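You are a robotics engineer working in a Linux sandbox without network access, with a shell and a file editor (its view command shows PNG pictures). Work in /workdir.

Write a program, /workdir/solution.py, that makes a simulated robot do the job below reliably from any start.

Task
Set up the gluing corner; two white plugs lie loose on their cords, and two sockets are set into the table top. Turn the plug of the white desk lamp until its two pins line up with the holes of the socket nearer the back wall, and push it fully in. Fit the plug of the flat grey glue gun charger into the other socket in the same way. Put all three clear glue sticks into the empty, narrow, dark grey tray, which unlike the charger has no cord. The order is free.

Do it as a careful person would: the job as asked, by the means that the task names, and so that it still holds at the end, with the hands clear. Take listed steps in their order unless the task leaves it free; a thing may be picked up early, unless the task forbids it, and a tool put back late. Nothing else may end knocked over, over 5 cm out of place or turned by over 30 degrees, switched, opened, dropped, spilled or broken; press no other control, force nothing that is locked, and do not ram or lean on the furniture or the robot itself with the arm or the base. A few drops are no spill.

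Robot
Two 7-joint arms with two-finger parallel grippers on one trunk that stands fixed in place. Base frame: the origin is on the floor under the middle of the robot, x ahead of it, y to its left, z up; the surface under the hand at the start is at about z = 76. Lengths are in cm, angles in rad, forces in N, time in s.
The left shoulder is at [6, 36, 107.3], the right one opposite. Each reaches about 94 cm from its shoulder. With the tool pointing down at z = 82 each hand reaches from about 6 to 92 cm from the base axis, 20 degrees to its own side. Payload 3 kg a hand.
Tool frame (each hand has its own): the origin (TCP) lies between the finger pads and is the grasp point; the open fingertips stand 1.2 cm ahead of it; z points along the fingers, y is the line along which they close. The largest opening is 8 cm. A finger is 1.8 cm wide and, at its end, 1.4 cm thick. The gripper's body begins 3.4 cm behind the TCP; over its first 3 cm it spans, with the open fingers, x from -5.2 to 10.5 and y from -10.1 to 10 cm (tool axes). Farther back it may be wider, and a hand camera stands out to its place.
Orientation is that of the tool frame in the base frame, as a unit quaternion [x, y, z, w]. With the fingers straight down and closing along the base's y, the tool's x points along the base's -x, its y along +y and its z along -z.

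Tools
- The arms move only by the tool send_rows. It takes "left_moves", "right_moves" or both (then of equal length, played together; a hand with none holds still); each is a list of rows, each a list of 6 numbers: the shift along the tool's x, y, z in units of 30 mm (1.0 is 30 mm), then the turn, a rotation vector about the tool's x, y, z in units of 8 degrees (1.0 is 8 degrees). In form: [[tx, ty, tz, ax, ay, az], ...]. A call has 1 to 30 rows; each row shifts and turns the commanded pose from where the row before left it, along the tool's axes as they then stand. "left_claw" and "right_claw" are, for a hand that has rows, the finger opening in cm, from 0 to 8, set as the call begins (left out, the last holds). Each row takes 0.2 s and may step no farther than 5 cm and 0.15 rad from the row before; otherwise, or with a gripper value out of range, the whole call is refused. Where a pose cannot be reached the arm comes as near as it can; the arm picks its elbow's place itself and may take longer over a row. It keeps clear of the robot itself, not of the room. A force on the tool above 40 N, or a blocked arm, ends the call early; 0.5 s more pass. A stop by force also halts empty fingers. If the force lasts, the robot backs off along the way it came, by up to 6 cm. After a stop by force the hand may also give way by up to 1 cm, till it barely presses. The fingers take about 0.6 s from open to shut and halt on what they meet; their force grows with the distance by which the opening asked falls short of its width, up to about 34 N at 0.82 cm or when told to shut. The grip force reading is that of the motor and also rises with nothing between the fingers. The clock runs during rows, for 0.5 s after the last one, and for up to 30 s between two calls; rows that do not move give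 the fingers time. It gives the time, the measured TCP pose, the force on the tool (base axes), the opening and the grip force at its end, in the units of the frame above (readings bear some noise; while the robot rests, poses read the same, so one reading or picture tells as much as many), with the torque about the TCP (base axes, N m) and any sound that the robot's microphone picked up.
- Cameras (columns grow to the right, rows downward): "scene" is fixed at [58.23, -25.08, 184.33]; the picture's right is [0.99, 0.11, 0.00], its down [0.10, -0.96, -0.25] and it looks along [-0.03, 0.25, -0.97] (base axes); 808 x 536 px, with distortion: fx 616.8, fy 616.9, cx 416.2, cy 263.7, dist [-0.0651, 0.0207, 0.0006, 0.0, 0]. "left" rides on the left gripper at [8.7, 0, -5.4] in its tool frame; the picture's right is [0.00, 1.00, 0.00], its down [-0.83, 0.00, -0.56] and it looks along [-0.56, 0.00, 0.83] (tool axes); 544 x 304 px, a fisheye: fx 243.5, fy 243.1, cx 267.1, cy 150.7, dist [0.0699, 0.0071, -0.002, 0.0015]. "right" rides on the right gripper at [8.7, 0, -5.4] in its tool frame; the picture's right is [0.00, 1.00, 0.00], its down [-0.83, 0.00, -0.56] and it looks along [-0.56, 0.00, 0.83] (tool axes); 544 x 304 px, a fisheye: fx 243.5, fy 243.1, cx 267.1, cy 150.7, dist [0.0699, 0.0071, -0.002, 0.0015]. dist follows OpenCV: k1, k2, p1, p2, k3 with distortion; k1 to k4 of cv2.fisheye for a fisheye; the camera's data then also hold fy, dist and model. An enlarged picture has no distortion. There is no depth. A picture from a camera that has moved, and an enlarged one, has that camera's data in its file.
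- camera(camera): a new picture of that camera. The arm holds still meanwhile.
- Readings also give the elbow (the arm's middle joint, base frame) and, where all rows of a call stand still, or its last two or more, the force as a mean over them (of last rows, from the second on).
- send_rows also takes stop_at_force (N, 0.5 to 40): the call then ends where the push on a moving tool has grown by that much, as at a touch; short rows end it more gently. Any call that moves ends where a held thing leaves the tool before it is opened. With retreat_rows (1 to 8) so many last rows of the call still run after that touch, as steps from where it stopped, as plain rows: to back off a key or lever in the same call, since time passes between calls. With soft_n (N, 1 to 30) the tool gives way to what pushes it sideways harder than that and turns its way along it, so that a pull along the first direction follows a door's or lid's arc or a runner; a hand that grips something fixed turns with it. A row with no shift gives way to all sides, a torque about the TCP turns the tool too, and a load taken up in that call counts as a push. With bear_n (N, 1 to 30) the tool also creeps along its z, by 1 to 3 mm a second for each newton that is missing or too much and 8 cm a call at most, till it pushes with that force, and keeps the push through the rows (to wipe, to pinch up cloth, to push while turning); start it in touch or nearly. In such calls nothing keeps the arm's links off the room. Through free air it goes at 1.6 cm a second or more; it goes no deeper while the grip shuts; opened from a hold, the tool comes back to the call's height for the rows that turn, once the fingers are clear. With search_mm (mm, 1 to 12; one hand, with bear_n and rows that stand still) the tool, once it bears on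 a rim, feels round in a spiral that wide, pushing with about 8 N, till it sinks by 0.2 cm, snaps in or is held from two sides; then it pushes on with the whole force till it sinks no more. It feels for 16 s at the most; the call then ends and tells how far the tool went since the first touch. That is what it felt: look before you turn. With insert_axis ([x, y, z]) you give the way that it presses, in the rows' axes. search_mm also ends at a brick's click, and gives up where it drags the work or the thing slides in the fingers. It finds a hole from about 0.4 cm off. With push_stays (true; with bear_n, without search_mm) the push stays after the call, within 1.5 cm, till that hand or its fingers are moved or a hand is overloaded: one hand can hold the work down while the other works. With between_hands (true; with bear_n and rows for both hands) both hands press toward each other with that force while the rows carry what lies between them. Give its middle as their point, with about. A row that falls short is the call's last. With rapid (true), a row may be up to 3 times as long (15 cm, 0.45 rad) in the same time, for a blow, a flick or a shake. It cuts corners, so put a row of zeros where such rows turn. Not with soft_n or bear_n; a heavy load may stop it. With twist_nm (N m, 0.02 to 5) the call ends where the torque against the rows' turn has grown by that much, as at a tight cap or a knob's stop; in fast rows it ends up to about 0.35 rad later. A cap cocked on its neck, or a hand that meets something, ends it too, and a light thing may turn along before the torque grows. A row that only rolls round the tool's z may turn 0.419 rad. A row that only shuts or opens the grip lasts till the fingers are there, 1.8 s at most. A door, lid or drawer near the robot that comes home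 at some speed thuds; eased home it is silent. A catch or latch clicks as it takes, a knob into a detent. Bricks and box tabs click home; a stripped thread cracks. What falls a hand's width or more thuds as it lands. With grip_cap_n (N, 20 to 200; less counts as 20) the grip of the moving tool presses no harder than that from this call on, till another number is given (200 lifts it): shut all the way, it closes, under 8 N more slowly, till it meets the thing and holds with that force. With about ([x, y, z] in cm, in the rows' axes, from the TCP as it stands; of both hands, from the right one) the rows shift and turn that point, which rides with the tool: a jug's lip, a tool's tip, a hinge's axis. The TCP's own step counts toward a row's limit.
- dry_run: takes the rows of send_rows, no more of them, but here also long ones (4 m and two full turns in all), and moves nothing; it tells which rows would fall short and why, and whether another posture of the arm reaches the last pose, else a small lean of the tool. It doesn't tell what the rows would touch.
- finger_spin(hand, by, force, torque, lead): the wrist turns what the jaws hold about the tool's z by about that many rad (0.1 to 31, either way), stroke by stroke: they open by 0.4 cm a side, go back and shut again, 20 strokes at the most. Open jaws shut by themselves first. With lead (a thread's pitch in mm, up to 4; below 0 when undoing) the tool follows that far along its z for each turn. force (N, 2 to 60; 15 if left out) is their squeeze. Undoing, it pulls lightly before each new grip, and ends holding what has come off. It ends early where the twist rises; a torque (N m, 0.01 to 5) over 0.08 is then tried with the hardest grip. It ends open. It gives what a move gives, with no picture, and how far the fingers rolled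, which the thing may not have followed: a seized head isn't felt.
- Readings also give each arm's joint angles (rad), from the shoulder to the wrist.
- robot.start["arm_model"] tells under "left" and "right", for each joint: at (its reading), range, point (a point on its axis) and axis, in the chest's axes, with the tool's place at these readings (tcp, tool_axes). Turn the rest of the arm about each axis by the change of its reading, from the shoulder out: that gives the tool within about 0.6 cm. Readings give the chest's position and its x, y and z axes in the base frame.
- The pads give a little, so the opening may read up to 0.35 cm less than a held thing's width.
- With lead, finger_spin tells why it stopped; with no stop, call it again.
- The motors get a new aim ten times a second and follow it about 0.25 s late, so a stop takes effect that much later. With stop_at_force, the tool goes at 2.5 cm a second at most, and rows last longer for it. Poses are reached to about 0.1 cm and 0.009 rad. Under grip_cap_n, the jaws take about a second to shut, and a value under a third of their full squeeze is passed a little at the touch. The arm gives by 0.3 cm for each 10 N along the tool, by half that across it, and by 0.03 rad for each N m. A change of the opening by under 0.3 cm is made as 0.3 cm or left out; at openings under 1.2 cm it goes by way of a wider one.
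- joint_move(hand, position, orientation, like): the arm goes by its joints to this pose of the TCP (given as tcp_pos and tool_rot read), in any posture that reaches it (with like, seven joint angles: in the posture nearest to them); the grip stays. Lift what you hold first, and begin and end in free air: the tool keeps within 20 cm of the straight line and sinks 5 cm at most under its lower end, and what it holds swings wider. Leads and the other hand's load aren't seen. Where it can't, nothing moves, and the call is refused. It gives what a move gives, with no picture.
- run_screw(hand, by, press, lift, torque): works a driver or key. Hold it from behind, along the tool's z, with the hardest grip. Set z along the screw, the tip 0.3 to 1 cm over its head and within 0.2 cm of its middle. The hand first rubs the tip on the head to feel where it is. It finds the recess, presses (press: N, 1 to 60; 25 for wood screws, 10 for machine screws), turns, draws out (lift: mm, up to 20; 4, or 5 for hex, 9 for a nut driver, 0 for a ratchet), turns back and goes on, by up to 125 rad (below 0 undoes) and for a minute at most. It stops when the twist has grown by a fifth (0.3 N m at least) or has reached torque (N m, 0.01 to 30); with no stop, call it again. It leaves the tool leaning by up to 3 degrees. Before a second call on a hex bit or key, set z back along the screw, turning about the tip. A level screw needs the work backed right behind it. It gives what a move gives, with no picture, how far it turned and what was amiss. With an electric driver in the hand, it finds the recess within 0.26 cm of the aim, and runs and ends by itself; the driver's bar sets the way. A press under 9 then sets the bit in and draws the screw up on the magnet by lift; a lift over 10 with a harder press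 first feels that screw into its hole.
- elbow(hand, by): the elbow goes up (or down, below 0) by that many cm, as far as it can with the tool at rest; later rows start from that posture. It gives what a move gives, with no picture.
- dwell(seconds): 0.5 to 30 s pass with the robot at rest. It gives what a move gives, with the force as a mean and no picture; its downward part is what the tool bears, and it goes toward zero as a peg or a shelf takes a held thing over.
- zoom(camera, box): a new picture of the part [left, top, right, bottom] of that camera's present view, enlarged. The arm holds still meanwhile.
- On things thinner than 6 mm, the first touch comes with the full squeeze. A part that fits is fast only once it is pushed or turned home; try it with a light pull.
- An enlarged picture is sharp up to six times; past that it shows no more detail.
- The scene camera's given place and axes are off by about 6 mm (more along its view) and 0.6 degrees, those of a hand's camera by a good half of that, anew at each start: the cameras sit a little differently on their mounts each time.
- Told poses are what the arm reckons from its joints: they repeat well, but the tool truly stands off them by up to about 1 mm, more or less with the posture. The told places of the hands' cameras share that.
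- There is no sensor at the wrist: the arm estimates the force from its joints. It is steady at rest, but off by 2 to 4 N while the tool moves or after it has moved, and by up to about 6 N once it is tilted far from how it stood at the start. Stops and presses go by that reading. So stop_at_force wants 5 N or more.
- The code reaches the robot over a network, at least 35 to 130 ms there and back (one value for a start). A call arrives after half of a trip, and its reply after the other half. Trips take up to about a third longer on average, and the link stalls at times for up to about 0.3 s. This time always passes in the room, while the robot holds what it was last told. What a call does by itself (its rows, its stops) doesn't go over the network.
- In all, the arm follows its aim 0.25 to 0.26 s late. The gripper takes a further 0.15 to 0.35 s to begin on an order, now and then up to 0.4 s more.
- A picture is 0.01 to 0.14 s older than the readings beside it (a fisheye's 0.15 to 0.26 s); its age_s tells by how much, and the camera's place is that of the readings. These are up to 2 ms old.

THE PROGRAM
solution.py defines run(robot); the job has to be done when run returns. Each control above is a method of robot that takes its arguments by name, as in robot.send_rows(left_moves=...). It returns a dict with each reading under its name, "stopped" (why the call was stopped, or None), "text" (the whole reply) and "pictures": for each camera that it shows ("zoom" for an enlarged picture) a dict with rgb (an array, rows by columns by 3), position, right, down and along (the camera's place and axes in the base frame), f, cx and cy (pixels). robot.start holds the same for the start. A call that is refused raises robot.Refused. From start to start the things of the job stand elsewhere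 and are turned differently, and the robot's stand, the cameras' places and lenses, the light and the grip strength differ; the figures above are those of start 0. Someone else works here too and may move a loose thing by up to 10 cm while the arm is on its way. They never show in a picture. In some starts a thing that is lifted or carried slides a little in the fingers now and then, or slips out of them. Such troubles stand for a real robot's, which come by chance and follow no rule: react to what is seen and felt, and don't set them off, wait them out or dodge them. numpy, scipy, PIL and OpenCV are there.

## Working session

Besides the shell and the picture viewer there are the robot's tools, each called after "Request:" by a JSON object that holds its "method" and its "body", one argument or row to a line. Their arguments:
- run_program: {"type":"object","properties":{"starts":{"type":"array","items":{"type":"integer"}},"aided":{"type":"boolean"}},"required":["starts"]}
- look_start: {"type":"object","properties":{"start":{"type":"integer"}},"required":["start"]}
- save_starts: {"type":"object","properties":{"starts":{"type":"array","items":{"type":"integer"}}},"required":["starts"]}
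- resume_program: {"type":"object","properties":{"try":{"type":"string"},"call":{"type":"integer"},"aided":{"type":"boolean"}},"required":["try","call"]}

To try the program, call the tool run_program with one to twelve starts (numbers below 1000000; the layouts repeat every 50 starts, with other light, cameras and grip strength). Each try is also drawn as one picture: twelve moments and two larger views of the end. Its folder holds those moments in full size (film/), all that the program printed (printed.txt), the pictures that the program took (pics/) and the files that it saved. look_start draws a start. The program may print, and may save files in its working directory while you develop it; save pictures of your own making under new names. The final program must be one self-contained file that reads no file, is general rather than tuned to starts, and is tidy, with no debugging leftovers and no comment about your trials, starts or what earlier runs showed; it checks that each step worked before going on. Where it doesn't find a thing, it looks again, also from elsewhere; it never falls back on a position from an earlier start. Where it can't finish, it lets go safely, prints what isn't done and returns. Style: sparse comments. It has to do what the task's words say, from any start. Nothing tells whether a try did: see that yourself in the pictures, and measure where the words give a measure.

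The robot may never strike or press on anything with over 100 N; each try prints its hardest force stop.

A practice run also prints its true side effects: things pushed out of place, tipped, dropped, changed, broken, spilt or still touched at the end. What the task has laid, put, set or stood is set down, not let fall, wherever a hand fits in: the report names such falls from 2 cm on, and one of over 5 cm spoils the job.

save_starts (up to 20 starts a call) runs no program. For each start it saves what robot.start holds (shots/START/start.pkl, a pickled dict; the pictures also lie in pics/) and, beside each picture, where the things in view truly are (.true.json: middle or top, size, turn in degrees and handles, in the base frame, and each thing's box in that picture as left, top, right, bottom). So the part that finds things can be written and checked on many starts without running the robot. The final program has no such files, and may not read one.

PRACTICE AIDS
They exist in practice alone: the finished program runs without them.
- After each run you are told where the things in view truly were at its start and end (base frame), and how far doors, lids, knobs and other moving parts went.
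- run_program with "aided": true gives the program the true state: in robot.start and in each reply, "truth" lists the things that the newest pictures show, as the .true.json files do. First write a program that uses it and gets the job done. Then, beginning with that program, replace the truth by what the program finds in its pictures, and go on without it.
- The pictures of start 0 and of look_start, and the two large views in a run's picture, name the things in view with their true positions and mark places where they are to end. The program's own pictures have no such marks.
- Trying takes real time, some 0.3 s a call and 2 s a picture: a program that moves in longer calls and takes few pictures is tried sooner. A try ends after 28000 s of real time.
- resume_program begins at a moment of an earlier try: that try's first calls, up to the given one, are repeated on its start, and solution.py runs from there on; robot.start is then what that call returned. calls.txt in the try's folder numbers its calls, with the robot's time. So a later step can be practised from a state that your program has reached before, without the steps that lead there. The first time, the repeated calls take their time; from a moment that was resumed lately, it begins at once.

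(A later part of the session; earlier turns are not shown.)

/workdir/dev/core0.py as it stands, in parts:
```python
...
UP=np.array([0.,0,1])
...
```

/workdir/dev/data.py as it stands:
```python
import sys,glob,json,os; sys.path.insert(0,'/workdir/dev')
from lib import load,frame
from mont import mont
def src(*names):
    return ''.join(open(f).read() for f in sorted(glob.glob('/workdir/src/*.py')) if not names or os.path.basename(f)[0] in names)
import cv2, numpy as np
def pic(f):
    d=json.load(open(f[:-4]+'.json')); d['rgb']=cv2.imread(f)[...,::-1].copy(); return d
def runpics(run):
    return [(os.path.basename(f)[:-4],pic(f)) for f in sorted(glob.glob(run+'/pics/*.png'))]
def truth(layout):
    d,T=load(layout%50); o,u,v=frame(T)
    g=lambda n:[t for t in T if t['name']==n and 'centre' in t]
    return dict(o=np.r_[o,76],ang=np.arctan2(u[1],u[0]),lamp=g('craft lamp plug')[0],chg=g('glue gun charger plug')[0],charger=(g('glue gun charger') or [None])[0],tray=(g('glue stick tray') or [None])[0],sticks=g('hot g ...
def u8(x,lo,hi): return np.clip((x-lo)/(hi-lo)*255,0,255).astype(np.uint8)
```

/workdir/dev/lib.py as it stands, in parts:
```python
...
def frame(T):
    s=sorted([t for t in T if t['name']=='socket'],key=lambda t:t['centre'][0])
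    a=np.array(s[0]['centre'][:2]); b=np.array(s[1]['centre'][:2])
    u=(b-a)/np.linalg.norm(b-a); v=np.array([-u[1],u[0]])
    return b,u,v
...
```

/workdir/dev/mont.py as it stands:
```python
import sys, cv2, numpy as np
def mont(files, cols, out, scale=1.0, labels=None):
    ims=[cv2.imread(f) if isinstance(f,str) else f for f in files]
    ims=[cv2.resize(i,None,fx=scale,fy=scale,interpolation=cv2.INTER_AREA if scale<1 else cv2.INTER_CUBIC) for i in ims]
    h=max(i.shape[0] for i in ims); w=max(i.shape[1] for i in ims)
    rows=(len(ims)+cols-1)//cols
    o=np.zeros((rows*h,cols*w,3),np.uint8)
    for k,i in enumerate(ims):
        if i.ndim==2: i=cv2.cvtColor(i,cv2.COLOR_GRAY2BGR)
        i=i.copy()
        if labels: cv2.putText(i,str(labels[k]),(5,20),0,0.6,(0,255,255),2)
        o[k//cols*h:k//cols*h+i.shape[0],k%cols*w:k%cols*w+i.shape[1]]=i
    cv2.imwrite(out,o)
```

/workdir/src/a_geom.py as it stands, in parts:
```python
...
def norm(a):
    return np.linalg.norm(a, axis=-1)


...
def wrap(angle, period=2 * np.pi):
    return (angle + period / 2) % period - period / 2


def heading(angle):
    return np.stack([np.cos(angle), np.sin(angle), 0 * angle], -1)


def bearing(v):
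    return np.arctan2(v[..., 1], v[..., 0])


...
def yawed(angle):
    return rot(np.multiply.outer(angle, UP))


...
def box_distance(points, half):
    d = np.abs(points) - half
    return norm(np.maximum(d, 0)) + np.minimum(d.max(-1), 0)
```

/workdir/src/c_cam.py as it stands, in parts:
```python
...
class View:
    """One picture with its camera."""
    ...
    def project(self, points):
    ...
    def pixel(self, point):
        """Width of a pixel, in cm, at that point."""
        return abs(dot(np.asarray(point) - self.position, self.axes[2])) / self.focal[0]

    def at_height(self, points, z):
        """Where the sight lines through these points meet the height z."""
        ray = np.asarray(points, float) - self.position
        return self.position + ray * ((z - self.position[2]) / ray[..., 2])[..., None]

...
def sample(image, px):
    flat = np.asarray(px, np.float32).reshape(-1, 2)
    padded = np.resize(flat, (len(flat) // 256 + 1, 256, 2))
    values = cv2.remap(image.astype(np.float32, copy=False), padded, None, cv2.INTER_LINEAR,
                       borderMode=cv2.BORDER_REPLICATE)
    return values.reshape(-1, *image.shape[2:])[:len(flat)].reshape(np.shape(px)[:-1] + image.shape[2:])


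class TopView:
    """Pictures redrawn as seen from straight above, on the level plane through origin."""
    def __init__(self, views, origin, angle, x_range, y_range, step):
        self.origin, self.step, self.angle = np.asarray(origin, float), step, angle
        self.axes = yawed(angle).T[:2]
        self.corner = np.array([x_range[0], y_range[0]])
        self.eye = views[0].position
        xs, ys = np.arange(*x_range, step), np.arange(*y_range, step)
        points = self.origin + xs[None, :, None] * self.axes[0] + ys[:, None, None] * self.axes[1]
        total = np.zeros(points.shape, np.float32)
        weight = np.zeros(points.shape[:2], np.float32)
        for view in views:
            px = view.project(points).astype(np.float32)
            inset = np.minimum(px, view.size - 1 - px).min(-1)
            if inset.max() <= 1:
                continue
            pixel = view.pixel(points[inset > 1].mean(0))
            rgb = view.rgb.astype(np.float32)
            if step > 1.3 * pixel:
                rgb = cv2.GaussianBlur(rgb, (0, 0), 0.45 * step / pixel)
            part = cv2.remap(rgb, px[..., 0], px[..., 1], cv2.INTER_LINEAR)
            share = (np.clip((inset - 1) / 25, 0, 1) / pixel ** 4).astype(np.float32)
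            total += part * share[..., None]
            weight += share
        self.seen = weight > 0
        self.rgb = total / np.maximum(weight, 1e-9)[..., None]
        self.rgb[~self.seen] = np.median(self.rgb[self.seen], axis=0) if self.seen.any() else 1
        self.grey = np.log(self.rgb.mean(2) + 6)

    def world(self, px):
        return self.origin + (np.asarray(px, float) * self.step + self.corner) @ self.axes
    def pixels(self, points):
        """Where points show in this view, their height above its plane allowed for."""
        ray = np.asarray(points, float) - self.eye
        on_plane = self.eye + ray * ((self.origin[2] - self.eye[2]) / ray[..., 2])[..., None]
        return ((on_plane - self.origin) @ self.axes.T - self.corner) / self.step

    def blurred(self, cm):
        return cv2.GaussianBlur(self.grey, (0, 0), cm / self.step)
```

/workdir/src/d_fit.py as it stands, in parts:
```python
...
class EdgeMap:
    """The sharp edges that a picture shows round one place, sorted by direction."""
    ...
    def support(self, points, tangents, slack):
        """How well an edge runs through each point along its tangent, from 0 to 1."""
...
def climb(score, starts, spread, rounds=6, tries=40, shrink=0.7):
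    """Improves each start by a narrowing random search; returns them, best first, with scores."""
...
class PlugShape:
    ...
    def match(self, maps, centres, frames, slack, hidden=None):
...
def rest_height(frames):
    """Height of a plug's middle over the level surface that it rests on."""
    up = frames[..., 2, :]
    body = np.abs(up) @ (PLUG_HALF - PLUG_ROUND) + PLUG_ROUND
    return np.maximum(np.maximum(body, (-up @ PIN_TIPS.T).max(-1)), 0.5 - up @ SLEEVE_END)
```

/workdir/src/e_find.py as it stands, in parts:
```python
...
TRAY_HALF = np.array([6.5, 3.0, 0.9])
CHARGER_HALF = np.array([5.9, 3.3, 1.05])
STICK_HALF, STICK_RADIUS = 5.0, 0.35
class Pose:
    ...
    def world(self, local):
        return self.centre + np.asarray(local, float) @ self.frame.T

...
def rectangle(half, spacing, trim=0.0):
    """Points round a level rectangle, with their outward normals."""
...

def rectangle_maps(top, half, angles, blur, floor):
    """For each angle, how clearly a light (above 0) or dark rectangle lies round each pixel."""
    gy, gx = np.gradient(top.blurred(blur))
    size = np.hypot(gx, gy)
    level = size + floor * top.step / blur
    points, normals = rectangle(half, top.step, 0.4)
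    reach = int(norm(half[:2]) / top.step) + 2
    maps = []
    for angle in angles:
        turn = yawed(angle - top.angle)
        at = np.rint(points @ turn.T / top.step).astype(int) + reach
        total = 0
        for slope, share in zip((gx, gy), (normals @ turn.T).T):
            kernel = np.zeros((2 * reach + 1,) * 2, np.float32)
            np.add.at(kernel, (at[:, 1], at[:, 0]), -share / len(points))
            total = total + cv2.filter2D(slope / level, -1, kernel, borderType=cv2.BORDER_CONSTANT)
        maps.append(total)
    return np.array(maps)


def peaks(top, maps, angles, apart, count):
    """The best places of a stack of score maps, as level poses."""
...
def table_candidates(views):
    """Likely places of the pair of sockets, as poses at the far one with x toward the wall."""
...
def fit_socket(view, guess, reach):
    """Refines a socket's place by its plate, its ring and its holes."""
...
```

View /workdir/dev/a.png

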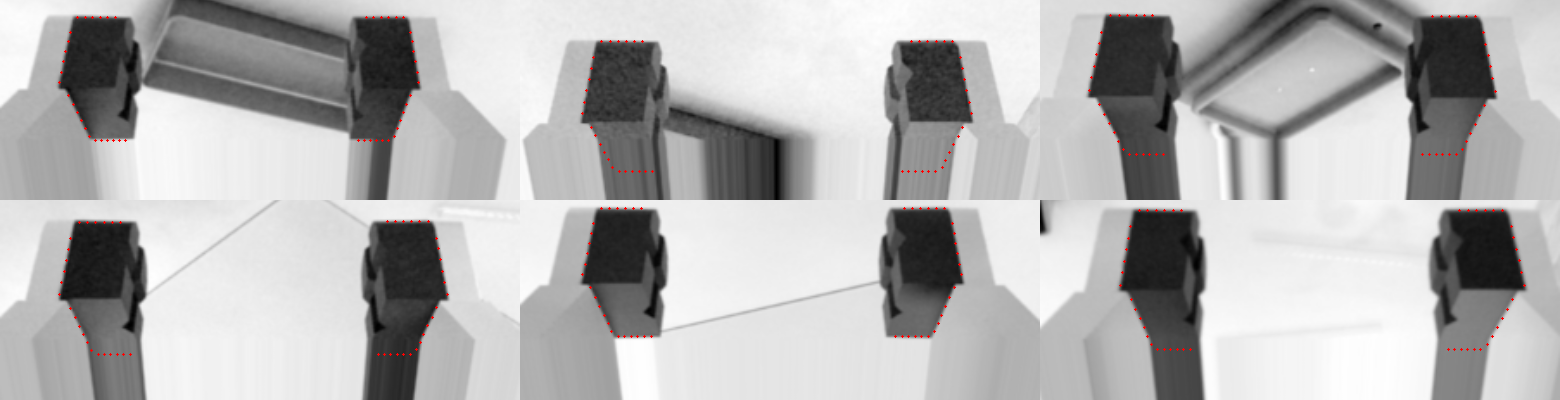

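```bash
cd /workdir && ls runs/009_start102 && python3 - <<'E'
import sys; sys.path.insert(0,'dev')
from data import *
exec(src('a','c'))
ims=[];lab=[]
for r in sorted(glob.glob('runs/009_*')):
    P=runpics(r); s=int(r[-3:]); T=truth(s); V=[View(p) for n,p in P[4:-1]]
    if not T['tray'] or not T['charger']: continue
    for key in ('tray','charger'):
        t=T[key]; top=TopView(V,np.r_[t['centre'][:2],77.8],np.radians(t['yaw']),(-9.6,9.6),(-6,6),0.05)
        ims.append((255*(top.rgb[...,::-1]/255)**0.7).astype(np.uint8)); lab.append(f"{s}{key[0]} t{t['tilt']}")
mont(ims[:16],4,'dev/a.png',1,lab)
print(T['tray'],T['charger'])
print([(i,T['tray'] is None,T['charger'] is None,len(T['sticks'])) for i in range(50) for T in [truth(i)] if not T['tray'] or not T['charger'] or len(T['sticks'])<3])
E
```

```text
calls.txt
film
film.png
pics
printed.txt
solution.py
{'name': 'glue stick tray', 'centre': [45.1, -3.0, 76.9], 'size': [13.0, 6.0, 1.8], 'yaw': 14.0, 'tilt': 0, 'foot_top_z': [76.0, 77.8], 'box': [410, 15, 472, 114]} {'name': 'glue gun charger', 'centre': [83.2, -3.0, 77.0], 'size': [11.8, 6.6, 2.1], 'yaw': -85.0, 'tilt': 0, 'foot_top_z': [76.0, 78.1], 'box': [391, 216, 405, 233]}
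[(2, True, True, 3), (5, False, True, 3), (6, False, True, 3), (7, False, True, 3), (8, False, True, 3), (20, False, True, 3), (26, False, True, 3), (32, True, False, 3), (36, True, False, 3), (38, False, True, 3), (39, True, True, 3), (42, True, False, 3), (48, False, True, 3), (49, True, False, 3)]
```

View /workdir/dev/a.png

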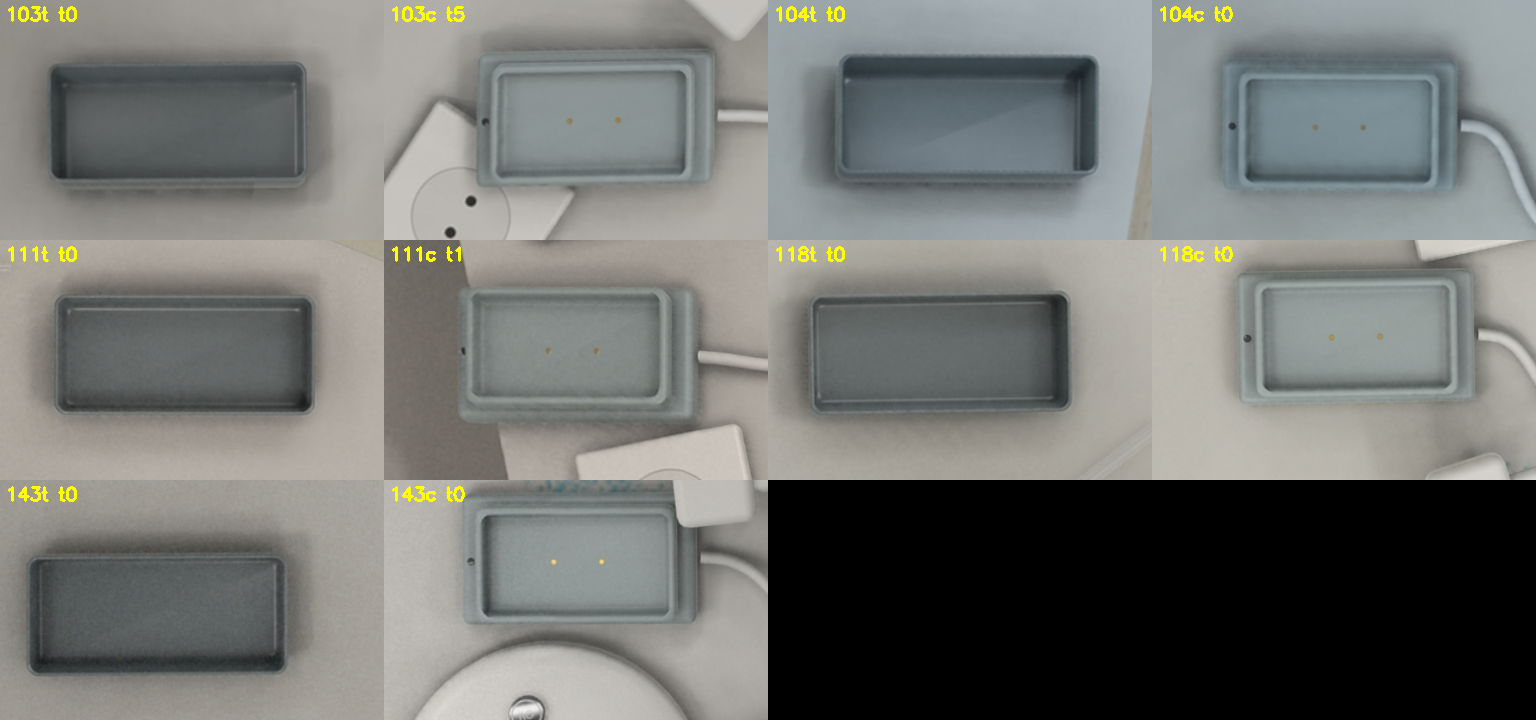

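```bash
cd /workdir && python3 - <<'E'
s=open('/workdir/src/c_cam.py').read()
s=s.replace('''        self.grey = np.log(self.rgb.mean(2) + 6)
''','''        self.grey = np.log(self.rgb.mean(2) + 6)
        self.blue = np.log((self.rgb[..., 1:].mean(2) + 6) / (self.rgb[..., 0] + 6))
''')
s=s.replace('''    def blurred(self, cm):
        return cv2.GaussianBlur(self.grey, (0, 0), cm / self.step)
''','''    def blurred(self, cm, image=None):
        return cv2.GaussianBlur(self.grey if image is None else image, (0, 0), cm / self.step)

    def grid(self):
        rows, columns = np.indices(self.grey.shape)
        return self.world(np.stack([columns, rows], -1))

''')
open('/workdir/src/c_cam.py','w').write(s)
s=open('/workdir/src/e_find.py').read()
s=s.replace("def rectangle_maps(top, half, angles, blur, floor):","def rectangle_maps(top, half, angles, blur, floor, image=None):").replace("np.gradient(top.blurred(blur))","np.gradient(top.blurred(blur, image))")
s+='''def table_view(views, table, z, step, along=(-74, 9), across=(-14, 64)):
    return TopView(views, [*table.centre[:2], z], bearing(table.frame[:, 0]), along, across, step)


def box_candidates(top):
    """Dark, bluish oblongs like the tray and the charger, each with how dark it is inside."""
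    angles = np.radians(np.arange(0, 180, 3.0))
    half = (TRAY_HALF + CHARGER_HALF) / 2
    maps = -rectangle_maps(top, half, angles, 0.4, 0.06, top.grey - 3 * top.blue)
    inside, outside = (rectangle(half + grow, 0.5)[0] for grow in (-1.8, 1.8))
    found = []
    for box in peaks(top, maps, angles, 4.0, 6):
        grey, blue = (np.median(sample(image, top.pixels(box.world(inside))))
                      - np.median(sample(image, top.pixels(box.world(outside))))
                      for image in (top.grey, top.blue))
        box.dark = -grey
        if blue > 0.03 and box.score > 0.25:
            found.append(box)
    return found


def fit_rims(view, guess, rims, reach, sink=0.0):
    """Refines a level pose by rectangles on the thing, given as (half sizes, height)."""
    edge_map = EdgeMap(view, guess.centre, 8.0 + reach)
    parts = [rectangle(half, 0.7, 0.6) for half, _ in rims]
    points = np.concatenate([part[0] + z * UP for part, (_, z) in zip(parts, rims)])
    tangents = np.cross(UP, np.concatenate([part[1] for part in parts]))

    def score(x, slack):
        turn = inv(guess.frame @ yawed(x[:, 3]))
        at = guess.centre + x[:, None, :3] + points @ turn
        return edge_map.support(at, tangents @ turn, slack).mean(1) - 0.02 * x[:, 2] ** 2

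    line = np.arange(-reach, reach + 0.01, 0.25)
    x = np.array(list(itertools.product(line, line, [0], (-0.06, -0.03, 0, 0.03, 0.06))))
    x = x[np.argsort(-score(x, 0.25))[:6]]
    x, _ = climb(lambda x: score(x, 0.12), x, [0.12, 0.12, sink, 0.015])
    x, value = climb(lambda x: score(x, 0), x[:3], [0.05, 0.05, sink, 0.008])
    return Pose(guess.centre + x[0, :3], guess.frame @ yawed(x[0, 3]), value[0])


TRAY_RIMS = [((6.5, 3.0), 0.9), ((6.3, 2.8), 0.9), ((6.5, 3.0), -0.9)]
CHARGER_RIMS = [((5.9, 3.3), -1.0), ((5.9, 3.3), 0.1), ((4.9, 2.85), 1.05), ((4.55, 2.5), 1.05)]


def plug_candidates(top, count):
    angles = np.radians(np.arange(0, 180, 10.0))
    maps = rectangle_maps(top, PLUG_HALF, angles, 0.2, 0.004)
    rough = np.abs(top.blurred(0.1) - top.blurred(0.3))
    maps -= np.minimum(8 * top.blurred(0.6, rough), 0.2)
    return peaks(top, maps, angles, 3.0, count)


def fit_plug(views, guess, reach, floor=TABLE_Z):
    """Finds the full pose of a loose plug near a point."""
    maps = [EdgeMap(view, guess, 4.5 + reach) for view in views]

    def pose(x):
        frames = yawed(x[:, 2]) @ rot(x[:, 3:6] * [1, 1, 0])
        points = guess + x[:, :2] @ maps[0].axes[:2]
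        return views[0].at_height(points, floor + rest_height(frames) + x[:, 5]), frames

    def score(shape, slack):
        return lambda x: (shape.match(maps, *pose(x), slack)
                          - 0.1 * norm(x[:, 3:5]) ** 2 - 0.01 * x[:, 5] ** 2)

    line = np.arange(-reach, reach + 0.01, 0.4)
    yaws = np.arange(24) * np.pi / 12
    x = np.array(list(itertools.product(line, line, yaws, (-0.4, 0, 0.4), [0], [0])))
    values = score(ROUGH_PLUG, 0.4)(x)
    kind = (x[:, 2] / (np.pi / 2) + 0.01).astype(int) * 3 + np.sign(x[:, 3]) + 1
    x = np.array([x[kind == k][values[kind == k].argmax()] for k in range(12)])
    x, _ = climb(score(ROUGH_PLUG, 0.2), x, [0.2, 0.2, 0.1, 0.2, 0.12, 0.2], 7)
    x, _ = climb(score(FINE_PLUG, 0.08), x[:6], [0.06, 0.06, 0.04, 0.08, 0.08, 0.3], 8)
    x, values = climb(score(FINE_PLUG, 0), x[:3], [0.02, 0.02, 0.015, 0.03, 0.03, 0.2], 8)
    centres, frames = pose(x)
    return Pose(centres[0], frames[0], values[0])


def stick_candidates(top, free, angles, count):
    """Faint straight marks that are as long as a glue stick and end there."""
    fine = top.blurred(0.09) - top.blurred(0.5)
    noise = np.median(np.abs(fine[top.seen & free])) / 2
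    height, width = fine.shape
    size = int(np.hypot(height, width))
    cells = lambda cm: int(round(cm / top.step))
    across = lambda image: cv2.blur(image, (1, cells(0.6) * 2 + 1))
    maps = []
    for angle in angles:
        warp = cv2.getRotationMatrix2D((width / 2, height / 2), np.degrees(angle - top.angle), 1)
        warp[:, 2] += (size - np.array([width, height])) / 2
        level = cv2.warpAffine(fine * (top.seen & free), warp, (size, size))
        piece = cv2.blur(level, (cells(1.2) * 2 + 1, 1))
        inner = [np.roll(piece, cells(at), 1) for at in (-3.6, -1.2, 1.2, 3.6)]
        outer = [np.roll(piece, cells(at), 1) for at in (-6.5, 6.5)]
        mean = sum(inner) / 4
        power = across(mean * mean)
        least = np.minimum.reduce([across(part * (4 * mean - part)) / 3 for part in inner])
        beyond = np.maximum.reduce([np.abs(across(part * mean)) for part in outer])
        beside = np.minimum(np.roll(power, cells(1.4), 0), np.roll(power, -cells(1.4), 0))
        value = (least - beyond) / (power + 3 * beside + noise ** 2 + (power / 0.05) ** 2)
        value = np.maximum(value, 0) * np.minimum(power / (cv2.dilate(power, np.ones((cells(2), 1))) + 1e-12), 1)
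        maps.append(cv2.warpAffine(value, warp, (width, height), flags=cv2.WARP_INVERSE_MAP | 1) * free)
    maps, found = np.array(maps), []
    for stick in peaks(top, maps, angles, 1.5, 4 * count):
        if all(segment_gap(stick, other) > 1.0 for other in found):
            found.append(stick)
    return found[:count]


def segment_gap(a, b):
    """Mean distance of one stick's middle part from another stick's line."""
    local = b.local(a.world(np.outer((-2, 0, 2), [1, 0, 0])))
    return box_distance(local[:, :2], np.array([STICK_HALF, 0])).mean()


'''
open('/workdir/src/e_find.py','w').write(s)
E
cat > dev/t_scene.py <<'E'
import sys,time; sys.path.insert(0,'dev')
from data import *
exec(src('a','c','d','e'))
def best_view(V,c): return max(V,key=lambda v:min(8,np.minimum(v.project(c),v.size-v.project(c)).min()*v.pixel(c))-20*v.pixel(c))
for r in sorted(glob.glob('runs/009_*')):
    P=runpics(r); st=int(r[-3:]); T=truth(st)
    V=[View(p) for n,p in P[3:-1]]
    table=table_candidates(V[:1])[0]; s=fit_socket(best_view(V,table.centre),table,1.0)
    off=T['o']+[0,0,.9]-s.centre
    for v in V: v.position=v.position+off
    table=Pose(s.centre+off,s.frame)
    t0=time.time()
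    B=box_candidates(table_view(V,table,77.0,0.2))
    print(st,'boxes',[(round(float(b.score),2),round(float(b.dark),2),[k for k in ('tray','charger') if T[k] and norm(b.centre-T[k]['centre'])<2],round(float(fit_rims(best_view(V,b.centre),b,TRAY_RIMS,1).score),2),round(float(fit_rims(best_view(V,b.centre),b,CHARGER_RIMS,1).score),2)) for b in B])
    t1=time.time()
    C=plug_candidates(table_view(V,table,79.3,0.12,(-50,9),(-14,36)),6)
    print('   plugs',[(round(float(c.score),2),''.join(k for k in ('chg','lamp') if norm(c.centre-T[k]['centre'])<2.5),round(float(fit_plug([best_view(V,c.centre)],c.centre,0.8).score),2)) for c in C])
    t2=time.time()
    top=table_view(V,table,76.3,0.12,(-78,-25),(-14,64))
    S=stick_candidates(top,np.ones(top.grey.shape,bool),np.radians(np.arange(0,180,3.)),6)
    def d(c):
        e=[(norm(c.centre-t['centre']),t) for t in T['sticks']]; e,t=min(e,key=lambda a:a[0])
        return (np.round(c.local(t['centre'])[:2],1).tolist(),round(wrap(np.degrees(bearing(c.frame[:,0]))-t['yaw'],180))) if e<3 else table.local(c.centre)[:2].round().tolist()
    print('   sticks',[(round(float(c.score),2),d(c)) for c in S],'%.1f %.1f %.1f'%(t1-t0,t2-t1,time.time()-t2))
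E
python3 dev/t_scene.py
```

```text
102 boxes [(0.82, 0.69, [], 0.64, 0.35), (0.63, 0.26, [], 0.38, 0.48), (0.49, 0.83, [], 0.11, 0.11), (0.49, 0.2, [], 0.17, 0.19), (0.45, 0.93, [], 0.1, 0.13), (0.45, 0.64, [], 0.42, 0.29)]
   plugs [(0.9, 'chg', 0.57), (0.71, 'lamp', 0.42), (0.69, '', 0.25), (0.68, '', 0.49), (0.67, '', 0.49), (0.67, '', 0.32)]
   sticks [(0.76, ([0.2, -0.2], 0)), (0.63, ([-0.2, -0.2], 1)), (0.63, ([0.2, -0.1], -1)), (0.62, [-59.0, 53.0]), (0.61, [-29.0, -14.0]), (0.58, [-55.0, -2.0])] 3.3 2.6 1.2
103 boxes [(0.81, 0.62, ['tray'], 0.44, 0.35), (0.67, 0.21, ['charger'], 0.37, 0.5), (0.43, 0.56, [], 0.26, 0.24), (0.42, 0.63, [], 0.28, 0.26), (0.39, 0.26, [], 0.11, 0.12)]
   plugs [(0.91, 'lamp', 0.6), (0.91, 'chg', 0.57), (0.68, '', 0.36), (0.63, '', 0.4), (0.58, '', 0.19), (0.57, '', 0.17)]
   sticks [(0.7, [-29.0, -11.0]), (0.67, ([-0.2, 0.1], -1)), (0.62, [-31.0, -13.0]), (0.55, [-26.0, 50.0]), (0.55, [-47.0, 24.0]), (0.54, [-55.0, 56.0])] 3.1 2.1 1.2
104 boxes [(0.76, 0.5, ['tray'], 0.5, 0.39), (0.75, 0.22, ['charger'], 0.37, 0.46), (0.48, 0.77, [], 0.24, 0.15), (0.46, 0.83, [], 0.15, 0.13)]
   plugs [(0.91, 'lamp', 0.57), (0.87, 'chg', 0.49), (0.72, '', 0.27), (0.68, '', 0.21), (0.65, '', 0.3), (0.62, '', 0.22)]
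   sticks [(0.68, ([0.6, 0.2], -1)), (0.64, ([-0.2, 0.3], 2)), (0.61, [-75.0, -12.0]), (0.61, ([0.8, -0.0], -1)), (0.6, [-50.0, 59.0]), (0.6, [-75.0, -11.0])] 3.0 2.2 1.2
105 boxes [(0.75, 0.66, ['tray'], 0.45, 0.32), (0.7, 0.27, [], 0.32, 0.4), (0.45, 0.71, [], 0.19, 0.13), (0.44, 0.17, [], 0.14, 0.11), (0.42, 0.57, [], 0.28, 0.22), (0.42, 0.62, [], 0.3, 0.28)]
   plugs [(0.89, 'chg', 0.57), (0.89, 'lamp', 0.59), (0.7, '', 0.22), (0.67, '', 0.31), (0.62, '', 0.2), (0.58, '', 0.16)]
   sticks [(0.64, ([-0.7, 0.2], 0)), (0.62, ([-0.2, 1.1], 0)), (0.57, ([-0.1, 0.5], 0)), (0.53, [-29.0, 15.0]), (0.48, [-51.0, 56.0]), (0.46, [-30.0, 30.0])] 3.8 2.1 1.4
106 boxes [(0.78, 0.54, ['tray'], 0.36, 0.27), (0.71, 0.09, [], 0.37, 0.46), (0.48, 0.67, [], 0.22, 0.18), (0.44, 0.66, [], 0.14, 0.14), (0.44, 0.52, [], 0.29, 0.22), (0.42, 0.46, [], 0.24, 0.19)]
   plugs [(0.89, 'chg', 0.61), (0.73, '', 0.35), (0.7, 'lamp', 0.47), (0.69, '', 0.32), (0.68, '', 0.25), (0.68, '', 0.24)]
   sticks [(0.78, ([0.6, 1.0], 0)), (0.75, ([0.1, 0.9], 1)), (0.69, ([-0.1, 0.1], 0)), (0.59, [-57.0, 51.0]), (0.58, [-44.0, -10.0]), (0.56, [-75.0, -11.0])] 2.9 2.5 1.3
107 boxes [(0.74, 0.7, ['tray'], 0.33, 0.3), (0.66, 0.17, [], 0.28, 0.33), (0.51, 0.77, [], 0.18, 0.16), (0.46, 0.83, [], 0.16, 0.13), (0.45, 0.64, [], 0.22, 0.21), (0.43, 0.55, [], 0.27, 0.27)]
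   plugs [(0.91, 'lamp', 0.56), (0.87, 'chg', 0.46), (0.71, '', 0.25), (0.68, '', 0.29), (0.67, '', 0.3), (0.62, '', 0.22)]
   sticks [(0.74, ([-0.3, 0.2], -1)), (0.71, [-72.0, 25.0]), (0.7, ([-0.1, -0.6], 2)), (0.7, ([0.2, 0.1], 0)), (0.6, [-31.0, 63.0]), (0.58, [-51.0, 60.0])] 3.0 1.8 1.4
108 boxes [(0.81, 0.62, ['tray'], 0.48, 0.31), (0.65, 0.35, [], 0.2, 0.21), (0.45, 0.61, [], 0.33, 0.21), (0.43, 0.63, [], 0.37, 0.23), (0.43, 0.58, [], 0.21, 0.14)]
   plugs [(0.9, 'chg', 0.51), (0.9, 'lamp', 0.52), (0.65, '', 0.21), (0.62, '', 0.39), (0.61, '', 0.33), (0.59, '', 0.2)]
   sticks [(0.67, ([0.0, 0.3], -1)), (0.62, [-26.0, 49.0]), (0.59, [-31.0, -14.0]), (0.57, [-42.0, 54.0]), (0.56, [-30.0, -12.0]), (0.55, [-55.0, 55.0])] 2.0 2.1 1.4
111 boxes [(0.83, 0.67, ['tray'], 0.41, 0.27), (0.65, 0.23, ['charger'], 0.3, 0.44), (0.5, 0.78, [], 0.12, 0.11), (0.44, 0.66, [], 0.38, 0.23), (0.43, 0.64, [], 0.26, 0.2), (0.43, 0.8, [], 0.08, 0.09)]
   plugs [(0.89, 'chg', 0.56), (0.88, 'lamp', 0.56), (0.7, '', 0.32), (0.68, '', 0.29), (0.66, '', 0.31), (0.64, '', 0.3)]
   sticks [(0.8, ([-0.7, -0.7], 0)), (0.7, [-30.0, -12.0]), (0.65, [-51.0, 59.0]), (0.64, [-76.0, 56.0]), (0.61, [-33.0, -14.0]), (0.6, [-51.0, -12.0])] 4.0 2.5 1.4
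118 boxes [(0.8, 0.64, ['tray'], 0.44, 0.32), (0.74, 0.23, ['charger'], 0.29, 0.45), (0.46, 0.63, [], 0.31, 0.31), (0.44, 0.63, [], 0.22, 0.2), (0.43, 0.65, [], 0.18, 0.13), (0.42, 0.7, [], 0.13, 0.12)]
   plugs [(0.9, 'lamp', 0.59), (0.9, 'chg', 0.63), (0.67, '', 0.18), (0.66, '', 0.18), (0.65, '', 0.25), (0.61, '', 0.22)]
   sticks [(0.79, ([-0.7, 0.2], -1)), (0.76, ([0.4, 0.1], 1)), (0.65, [-46.0, 15.0]), (0.62, ([-0.5, -0.4], 1)), (0.61, [-31.0, 2.0]), (0.57, [-35.0, 5.0])] 4.0 2.2 1.3
120 boxes [(0.79, 0.61, ['tray'], 0.42, 0.31), (0.56, 0.17, [], 0.32, 0.44), (0.45, 0.56, [], 0.31, 0.25), (0.44, 0.61, [], 0.29, 0.24), (0.43, 0.19, [], 0.31, 0.24)]
   plugs [(0.92, 'chg', 0.56), (0.86, 'lamp', 0.5), (0.73, '', 0.34), (0.69, '', 0.13), (0.69, '', 0.33), (0.68, '', 0.31)]
   sticks [(0.72, ([0.4, 0.5], 2)), (0.68, ([0.2, -0.1], 0)), (0.64, ([-0.6, 0.6], 0)), (0.56, [-30.0, -13.0]), (0.53, [-54.0, 52.0]), (0.53, [-45.0, 40.0])] 2.6 2.0 1.2
138 boxes [(0.8, 0.65, ['tray'], 0.48, 0.31), (0.73, 0.22, [], 0.35, 0.39), (0.46, 0.65, [], 0.29, 0.2), (0.46, 0.65, [], 0.35, 0.27), (0.45, 0.23, [], 0.17, 0.15)]
   plugs [(0.9, 'chg', 0.58), (0.9, 'lamp', 0.59), (0.68, '', 0.33), (0.66, '', 0.21), (0.57, '', 0.22), (0.57, '', 0.32)]
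   sticks [(0.77, ([-0.1, -0.4], 1)), (0.56, [-51.0, 61.0]), (0.52, [-39.0, -11.0]), (0.52, ([-1.2, 0.4], -1)), (0.51, [-55.0, 55.0]), (0.49, [-57.0, 17.0])] 2.2 2.7 1.3
143 boxes [(0.81, 0.62, ['tray'], 0.35, 0.29), (0.47, 0.28, [], 0.13, 0.14), (0.45, 0.74, [], 0.2, 0.12), (0.45, 0.63, [], 0.23, 0.2), (0.44, 0.6, [], 0.24, 0.22), (0.44, 0.75, [], 0.13, 0.12)]
   plugs [(0.89, 'lamp', 0.49), (0.75, '', 0.2), (0.72, '', 0.33), (0.66, '', 0.35), (0.64, 'chg', 0.46), (0.62, '', 0.32)]
   sticks [(0.68, ([-0.9, 0.2], -2)), (0.65, ([-1.2, 0.3], 1)), (0.63, [-77.0, 46.0]), (0.6, [-78.0, 38.0]), (0.58, [-51.0, 59.0]), (0.54, [-78.0, 27.0])] 3.7 2.8 1.4
```

```bash
cd /workdir && cat > dev/sets.py <<'E'
import sys,time; sys.path.insert(0,'/workdir/dev')
from data import *
exec(src('a','c','d','e'))
def best_view(V,c): return max(V,key=lambda v:min(8,np.minimum(v.project(c),v.size-v.project(c)).min()*v.pixel(c))-20*v.pixel(c))
def dataset(only=None):
  for r in sorted(glob.glob('/workdir/runs/009_*')):
    st=int(r[-3:])
    if only and st not in only: continue
    P=runpics(r); T=truth(st)
    V=[View(p) for n,p in P[3:-1]]
    g=Pose(T['o']+[0,0,.9],yawed(T['ang'])); s=fit_socket(best_view(V,g.centre),g,2.4)
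    off=g.centre-s.centre
    for v in V: v.position=v.position+off
    yield st,T,V,Pose(g.centre,s.frame),P
E
python3 - <<'E'
import sys; sys.path.insert(0,'/workdir/dev')
from sets import *
ims=[];lab=[]
for st,T,V,table,P in dataset((103,108,111,138,143,105)):
    top=table_view(V,table,76.3,0.1,(-78,-27),(-14,62))
    f=top.blurred(0.09)-top.blurred(0.6)
    im=cv2.cvtColor(u8(f,-.04,.04),cv2.COLOR_GRAY2BGR)
    for t in T['sticks']:
        for s in (-5.8,5.8):
            cv2.circle(im,tuple(top.pixels(t['centre']+s*heading(np.radians(t['yaw']))).astype(int)),2,(0,0,255),-1)
    ims.append(im); lab.append(st)
mont(ims,3,'dev/a.png',1,lab)
E
```

```text
(no output)
```

View /workdir/dev/a.png

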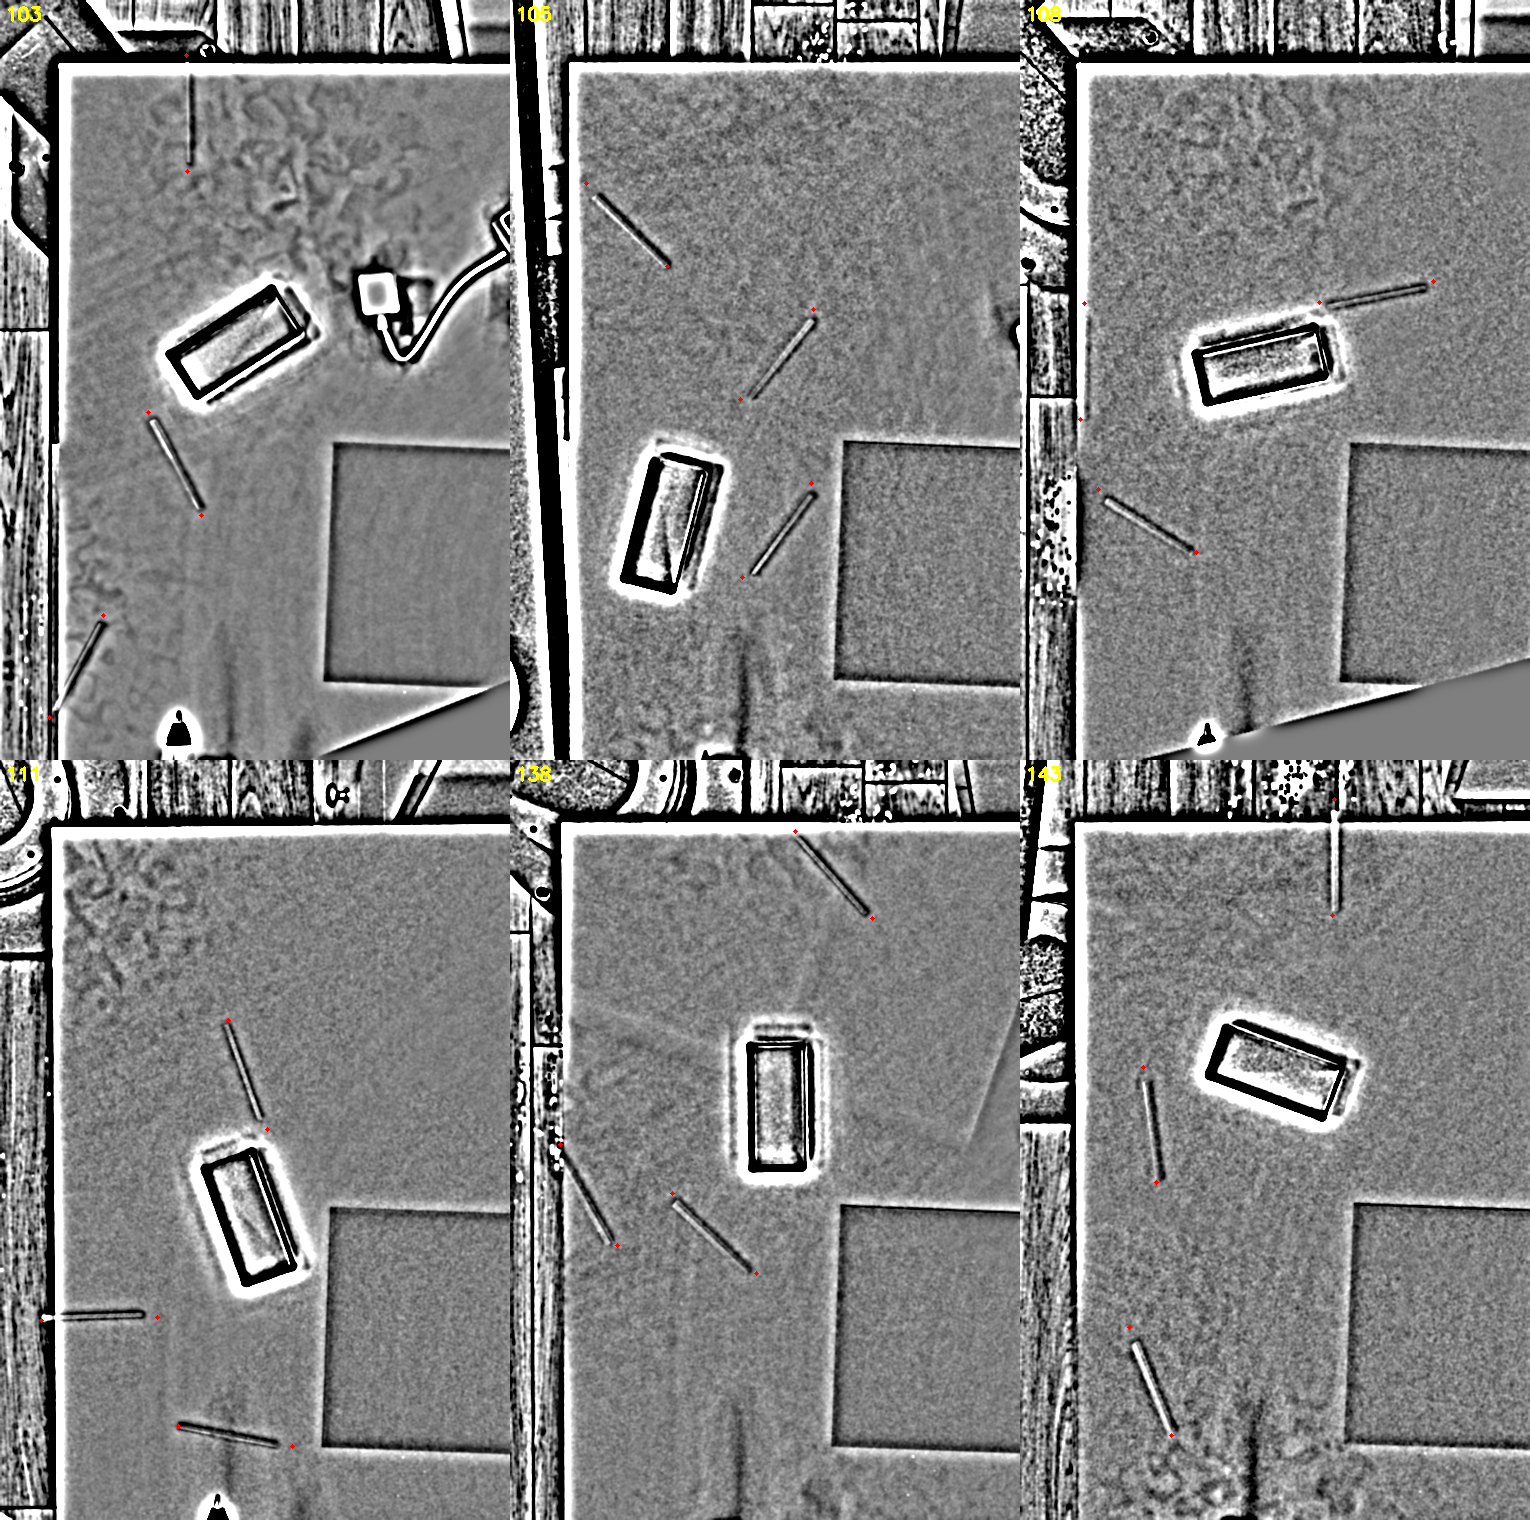

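```bash
cd /workdir && python3 - <<'E'
s=open('/workdir/src/e_find.py').read()
s=s[:s.index("def stick_candidates")]+'''def faint_marks(top, free):
    """Fine detail of the plain surface, and a mask of where the surface is plain."""
    scaled = np.clip((top.grey - np.median(top.grey[free])) * 100 + 170, 0, 255).astype(np.uint8)
    coarse = cv2.medianBlur(scaled, 2 * int(1.0 / top.step) + 1)
    jump = cv2.morphologyEx(coarse, cv2.MORPH_GRADIENT, np.ones((2 * int(0.2 / top.step) + 1,) * 2))
    plain = free & top.seen & (jump < 11) & (np.abs(scaled - coarse.astype(int)) < 28)
    parts, _ = ndimage.label(plain)
    plain &= (np.bincount(parts.ravel()) * top.step ** 2 > 60)[parts]
    weight = plain.astype(np.float32)
    fine, wide = (top.blurred(cm, top.grey * weight) / (top.blurred(cm, weight) + 1e-6) for cm in (0.08, 0.35))
    return (fine - wide) * weight, weight


def stick_candidates(top, free, angles, count):
    """Faint straight marks that are as long as a glue stick and end there."""
    fine, weight = faint_marks(top, free)
    if not weight.any():
        return []
    noise = np.median(np.abs(fine[weight > 0]))
    height, width = fine.shape
    size = int(np.hypot(height, width))
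    cells = lambda cm: int(round(cm / top.step))
    across = lambda image: cv2.blur(image, (1, cells(0.55) * 2 + 1))
    maps = []
    for angle in angles:
        warp = cv2.getRotationMatrix2D((width / 2, height / 2), np.degrees(angle - top.angle), 1)
        warp[:, 2] += (size - np.array([width, height])) / 2
        piece, valid = (cv2.blur(cv2.warpAffine(image, warp, (size, size)), (cells(1.0) * 2 + 1, 1))
                        for image in (fine, weight))
        inner, known = ([np.roll(image, cells(at), 1) for at in (-4, -2, 0, 2, 4)] for image in (piece, valid))
        mean, share = sum(inner) / np.maximum(sum(known), 3), across(sum(known) / 5)
        power = across(mean * mean)
        misfit = across(sum((part - mean * w) ** 2 for part, w in zip(inner, known))) / 5
        beyond = sum(np.abs(across(np.roll(piece, cells(at), 1) * mean)) for at in (-6.4, 6.4))
        beside = np.minimum(np.roll(power, cells(1.3), 0), np.roll(power, -cells(1.3), 0))
        value = (power - misfit - beyond) / (power + 2 * beside + noise ** 2 + (power / 0.04) ** 2 + 1e-9)
        value *= power / (cv2.dilate(power, np.ones((cells(2), 1))) + 1e-12) * np.minimum(share + 0.1, 1)
        maps.append(cv2.warpAffine(value, warp, (width, height), flags=cv2.WARP_INVERSE_MAP | 1) * free)
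    found = []
    for stick in peaks(top, np.array(maps), angles, 1.2, 4 * count):
        if all(segment_gap(stick, other) > 1.0 for other in found):
            found.append(stick)
    return found[:count]


def segment_gap(a, b):
    """Mean distance of one stick's middle part from another stick's line."""
    local = b.local(a.world(np.outer((-2, 0, 2), [1, 0, 0])))
    return box_distance(local[:, :2], np.array([STICK_HALF, 0])).mean()


'''
open('/workdir/src/e_find.py','w').write(s)
E
cat > dev/t_stick.py <<'E'
import sys; sys.path.insert(0,'/workdir/dev')
from sets import *
for st,T,V,table,P in dataset():
    top=table_view(V,table,76.3,0.1,(-76,-25),(-12,64))
    L=table.local(top.grid()); free=(L[...,0]>-73)&(L[...,1]>-9)
    t=time.time()
    S=stick_candidates(top,free,np.radians(np.arange(0,180,2.5)),6)
    def d(c):
        e=[(norm(c.centre-t['centre']),t) for t in T['sticks']]; e,t=min(e,key=lambda a:a[0])
        return '%.1f,%.1f,%d*'%(*c.local(t['centre'])[:2],round(wrap(np.degrees(bearing(c.frame[:,0]))-t['yaw'],180))) if e<3 else '%d,%d'%tuple(table.local(c.centre)[:2])
    print(st,' | '.join('%.2f %s'%(c.score,d(c)) for c in S),'%.1fs'%(time.time()-t))
E
python3 dev/t_stick.py
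```

```text
102 0.78 -59,19 | 0.75 0.2,-0.3,0* | 0.74 -51,25 | 0.72 -0.5,-0.1,0* | 0.65 -0.2,-0.2,0* | 0.63 -55,56 1.9s
103 0.75 -57,16 | 0.73 -51,24 | 0.70 0.4,0.5,0* | 0.68 0.3,0.1,-1* | 0.65 -0.3,0.6,2* | 0.56 -27,4 1.7s
104 0.71 -39,8 | 0.70 -46,63 | 0.69 0.7,0.2,-1* | 0.67 0.9,0.0,0* | 0.65 -0.0,-0.0,1* | 0.60 -55,57 1.8s
105 0.71 -0.4,-0.1,0* | 0.71 0.1,1.0,0* | 0.69 -57,39 | 0.61 -0.3,0.6,1* | 0.57 -54,58 | 0.50 -66,37 1.7s
106 0.77 0.6,1.0,0* | 0.77 -0.0,0.3,0* | 0.70 -54,56 | 0.65 0.4,-0.0,0* | 0.50 -37,-7 | 0.50 -25,6 1.7s
107 0.74 -0.0,0.3,0* | 0.68 -0.2,0.1,-2* | 0.64 0.2,0.3,0* | 0.62 -46,18 | 0.58 -55,24 | 0.56 -54,56 1.8s
108 0.69 0.0,-0.1,0* | 0.69 -41,54 | 0.66 -55,17 | 0.61 -53,24 | 0.57 -0.4,0.6,-1* | 0.56 -0.5,0.5,-2* 1.8s
111 0.76 -0.3,-0.4,2* | 0.69 -0.2,-0.2,1* | 0.63 -57,33 | 0.61 -48,29 | 0.57 0.0,-0.4,2* | 0.49 -58,62 1.8s
118 0.74 0.1,0.1,1* | 0.74 -45,24 | 0.71 -0.8,0.2,-2* | 0.68 -0.5,-0.5,0* | 0.66 -29,1 | 0.52 -55,59 1.7s
120 0.70 1.1,-0.2,0* | 0.66 -51,15 | 0.66 -0.6,0.5,0* | 0.64 -48,23 | 0.61 0.9,-0.1,2* | 0.59 -49,21 1.7s
138 0.73 -0.2,-0.4,0* | 0.73 0.2,-0.3,0* | 0.72 -46,19 | 0.62 -54,57 | 0.54 0.6,-0.4,-2* | 0.50 -25,21 1.7s
143 0.69 -53,21 | 0.66 -0.9,0.4,-2* | 0.64 -50,12 | 0.63 -54,56 | 0.61 -1.2,0.3,0* | 0.57 0.4,0.1,-2* 1.8s
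```

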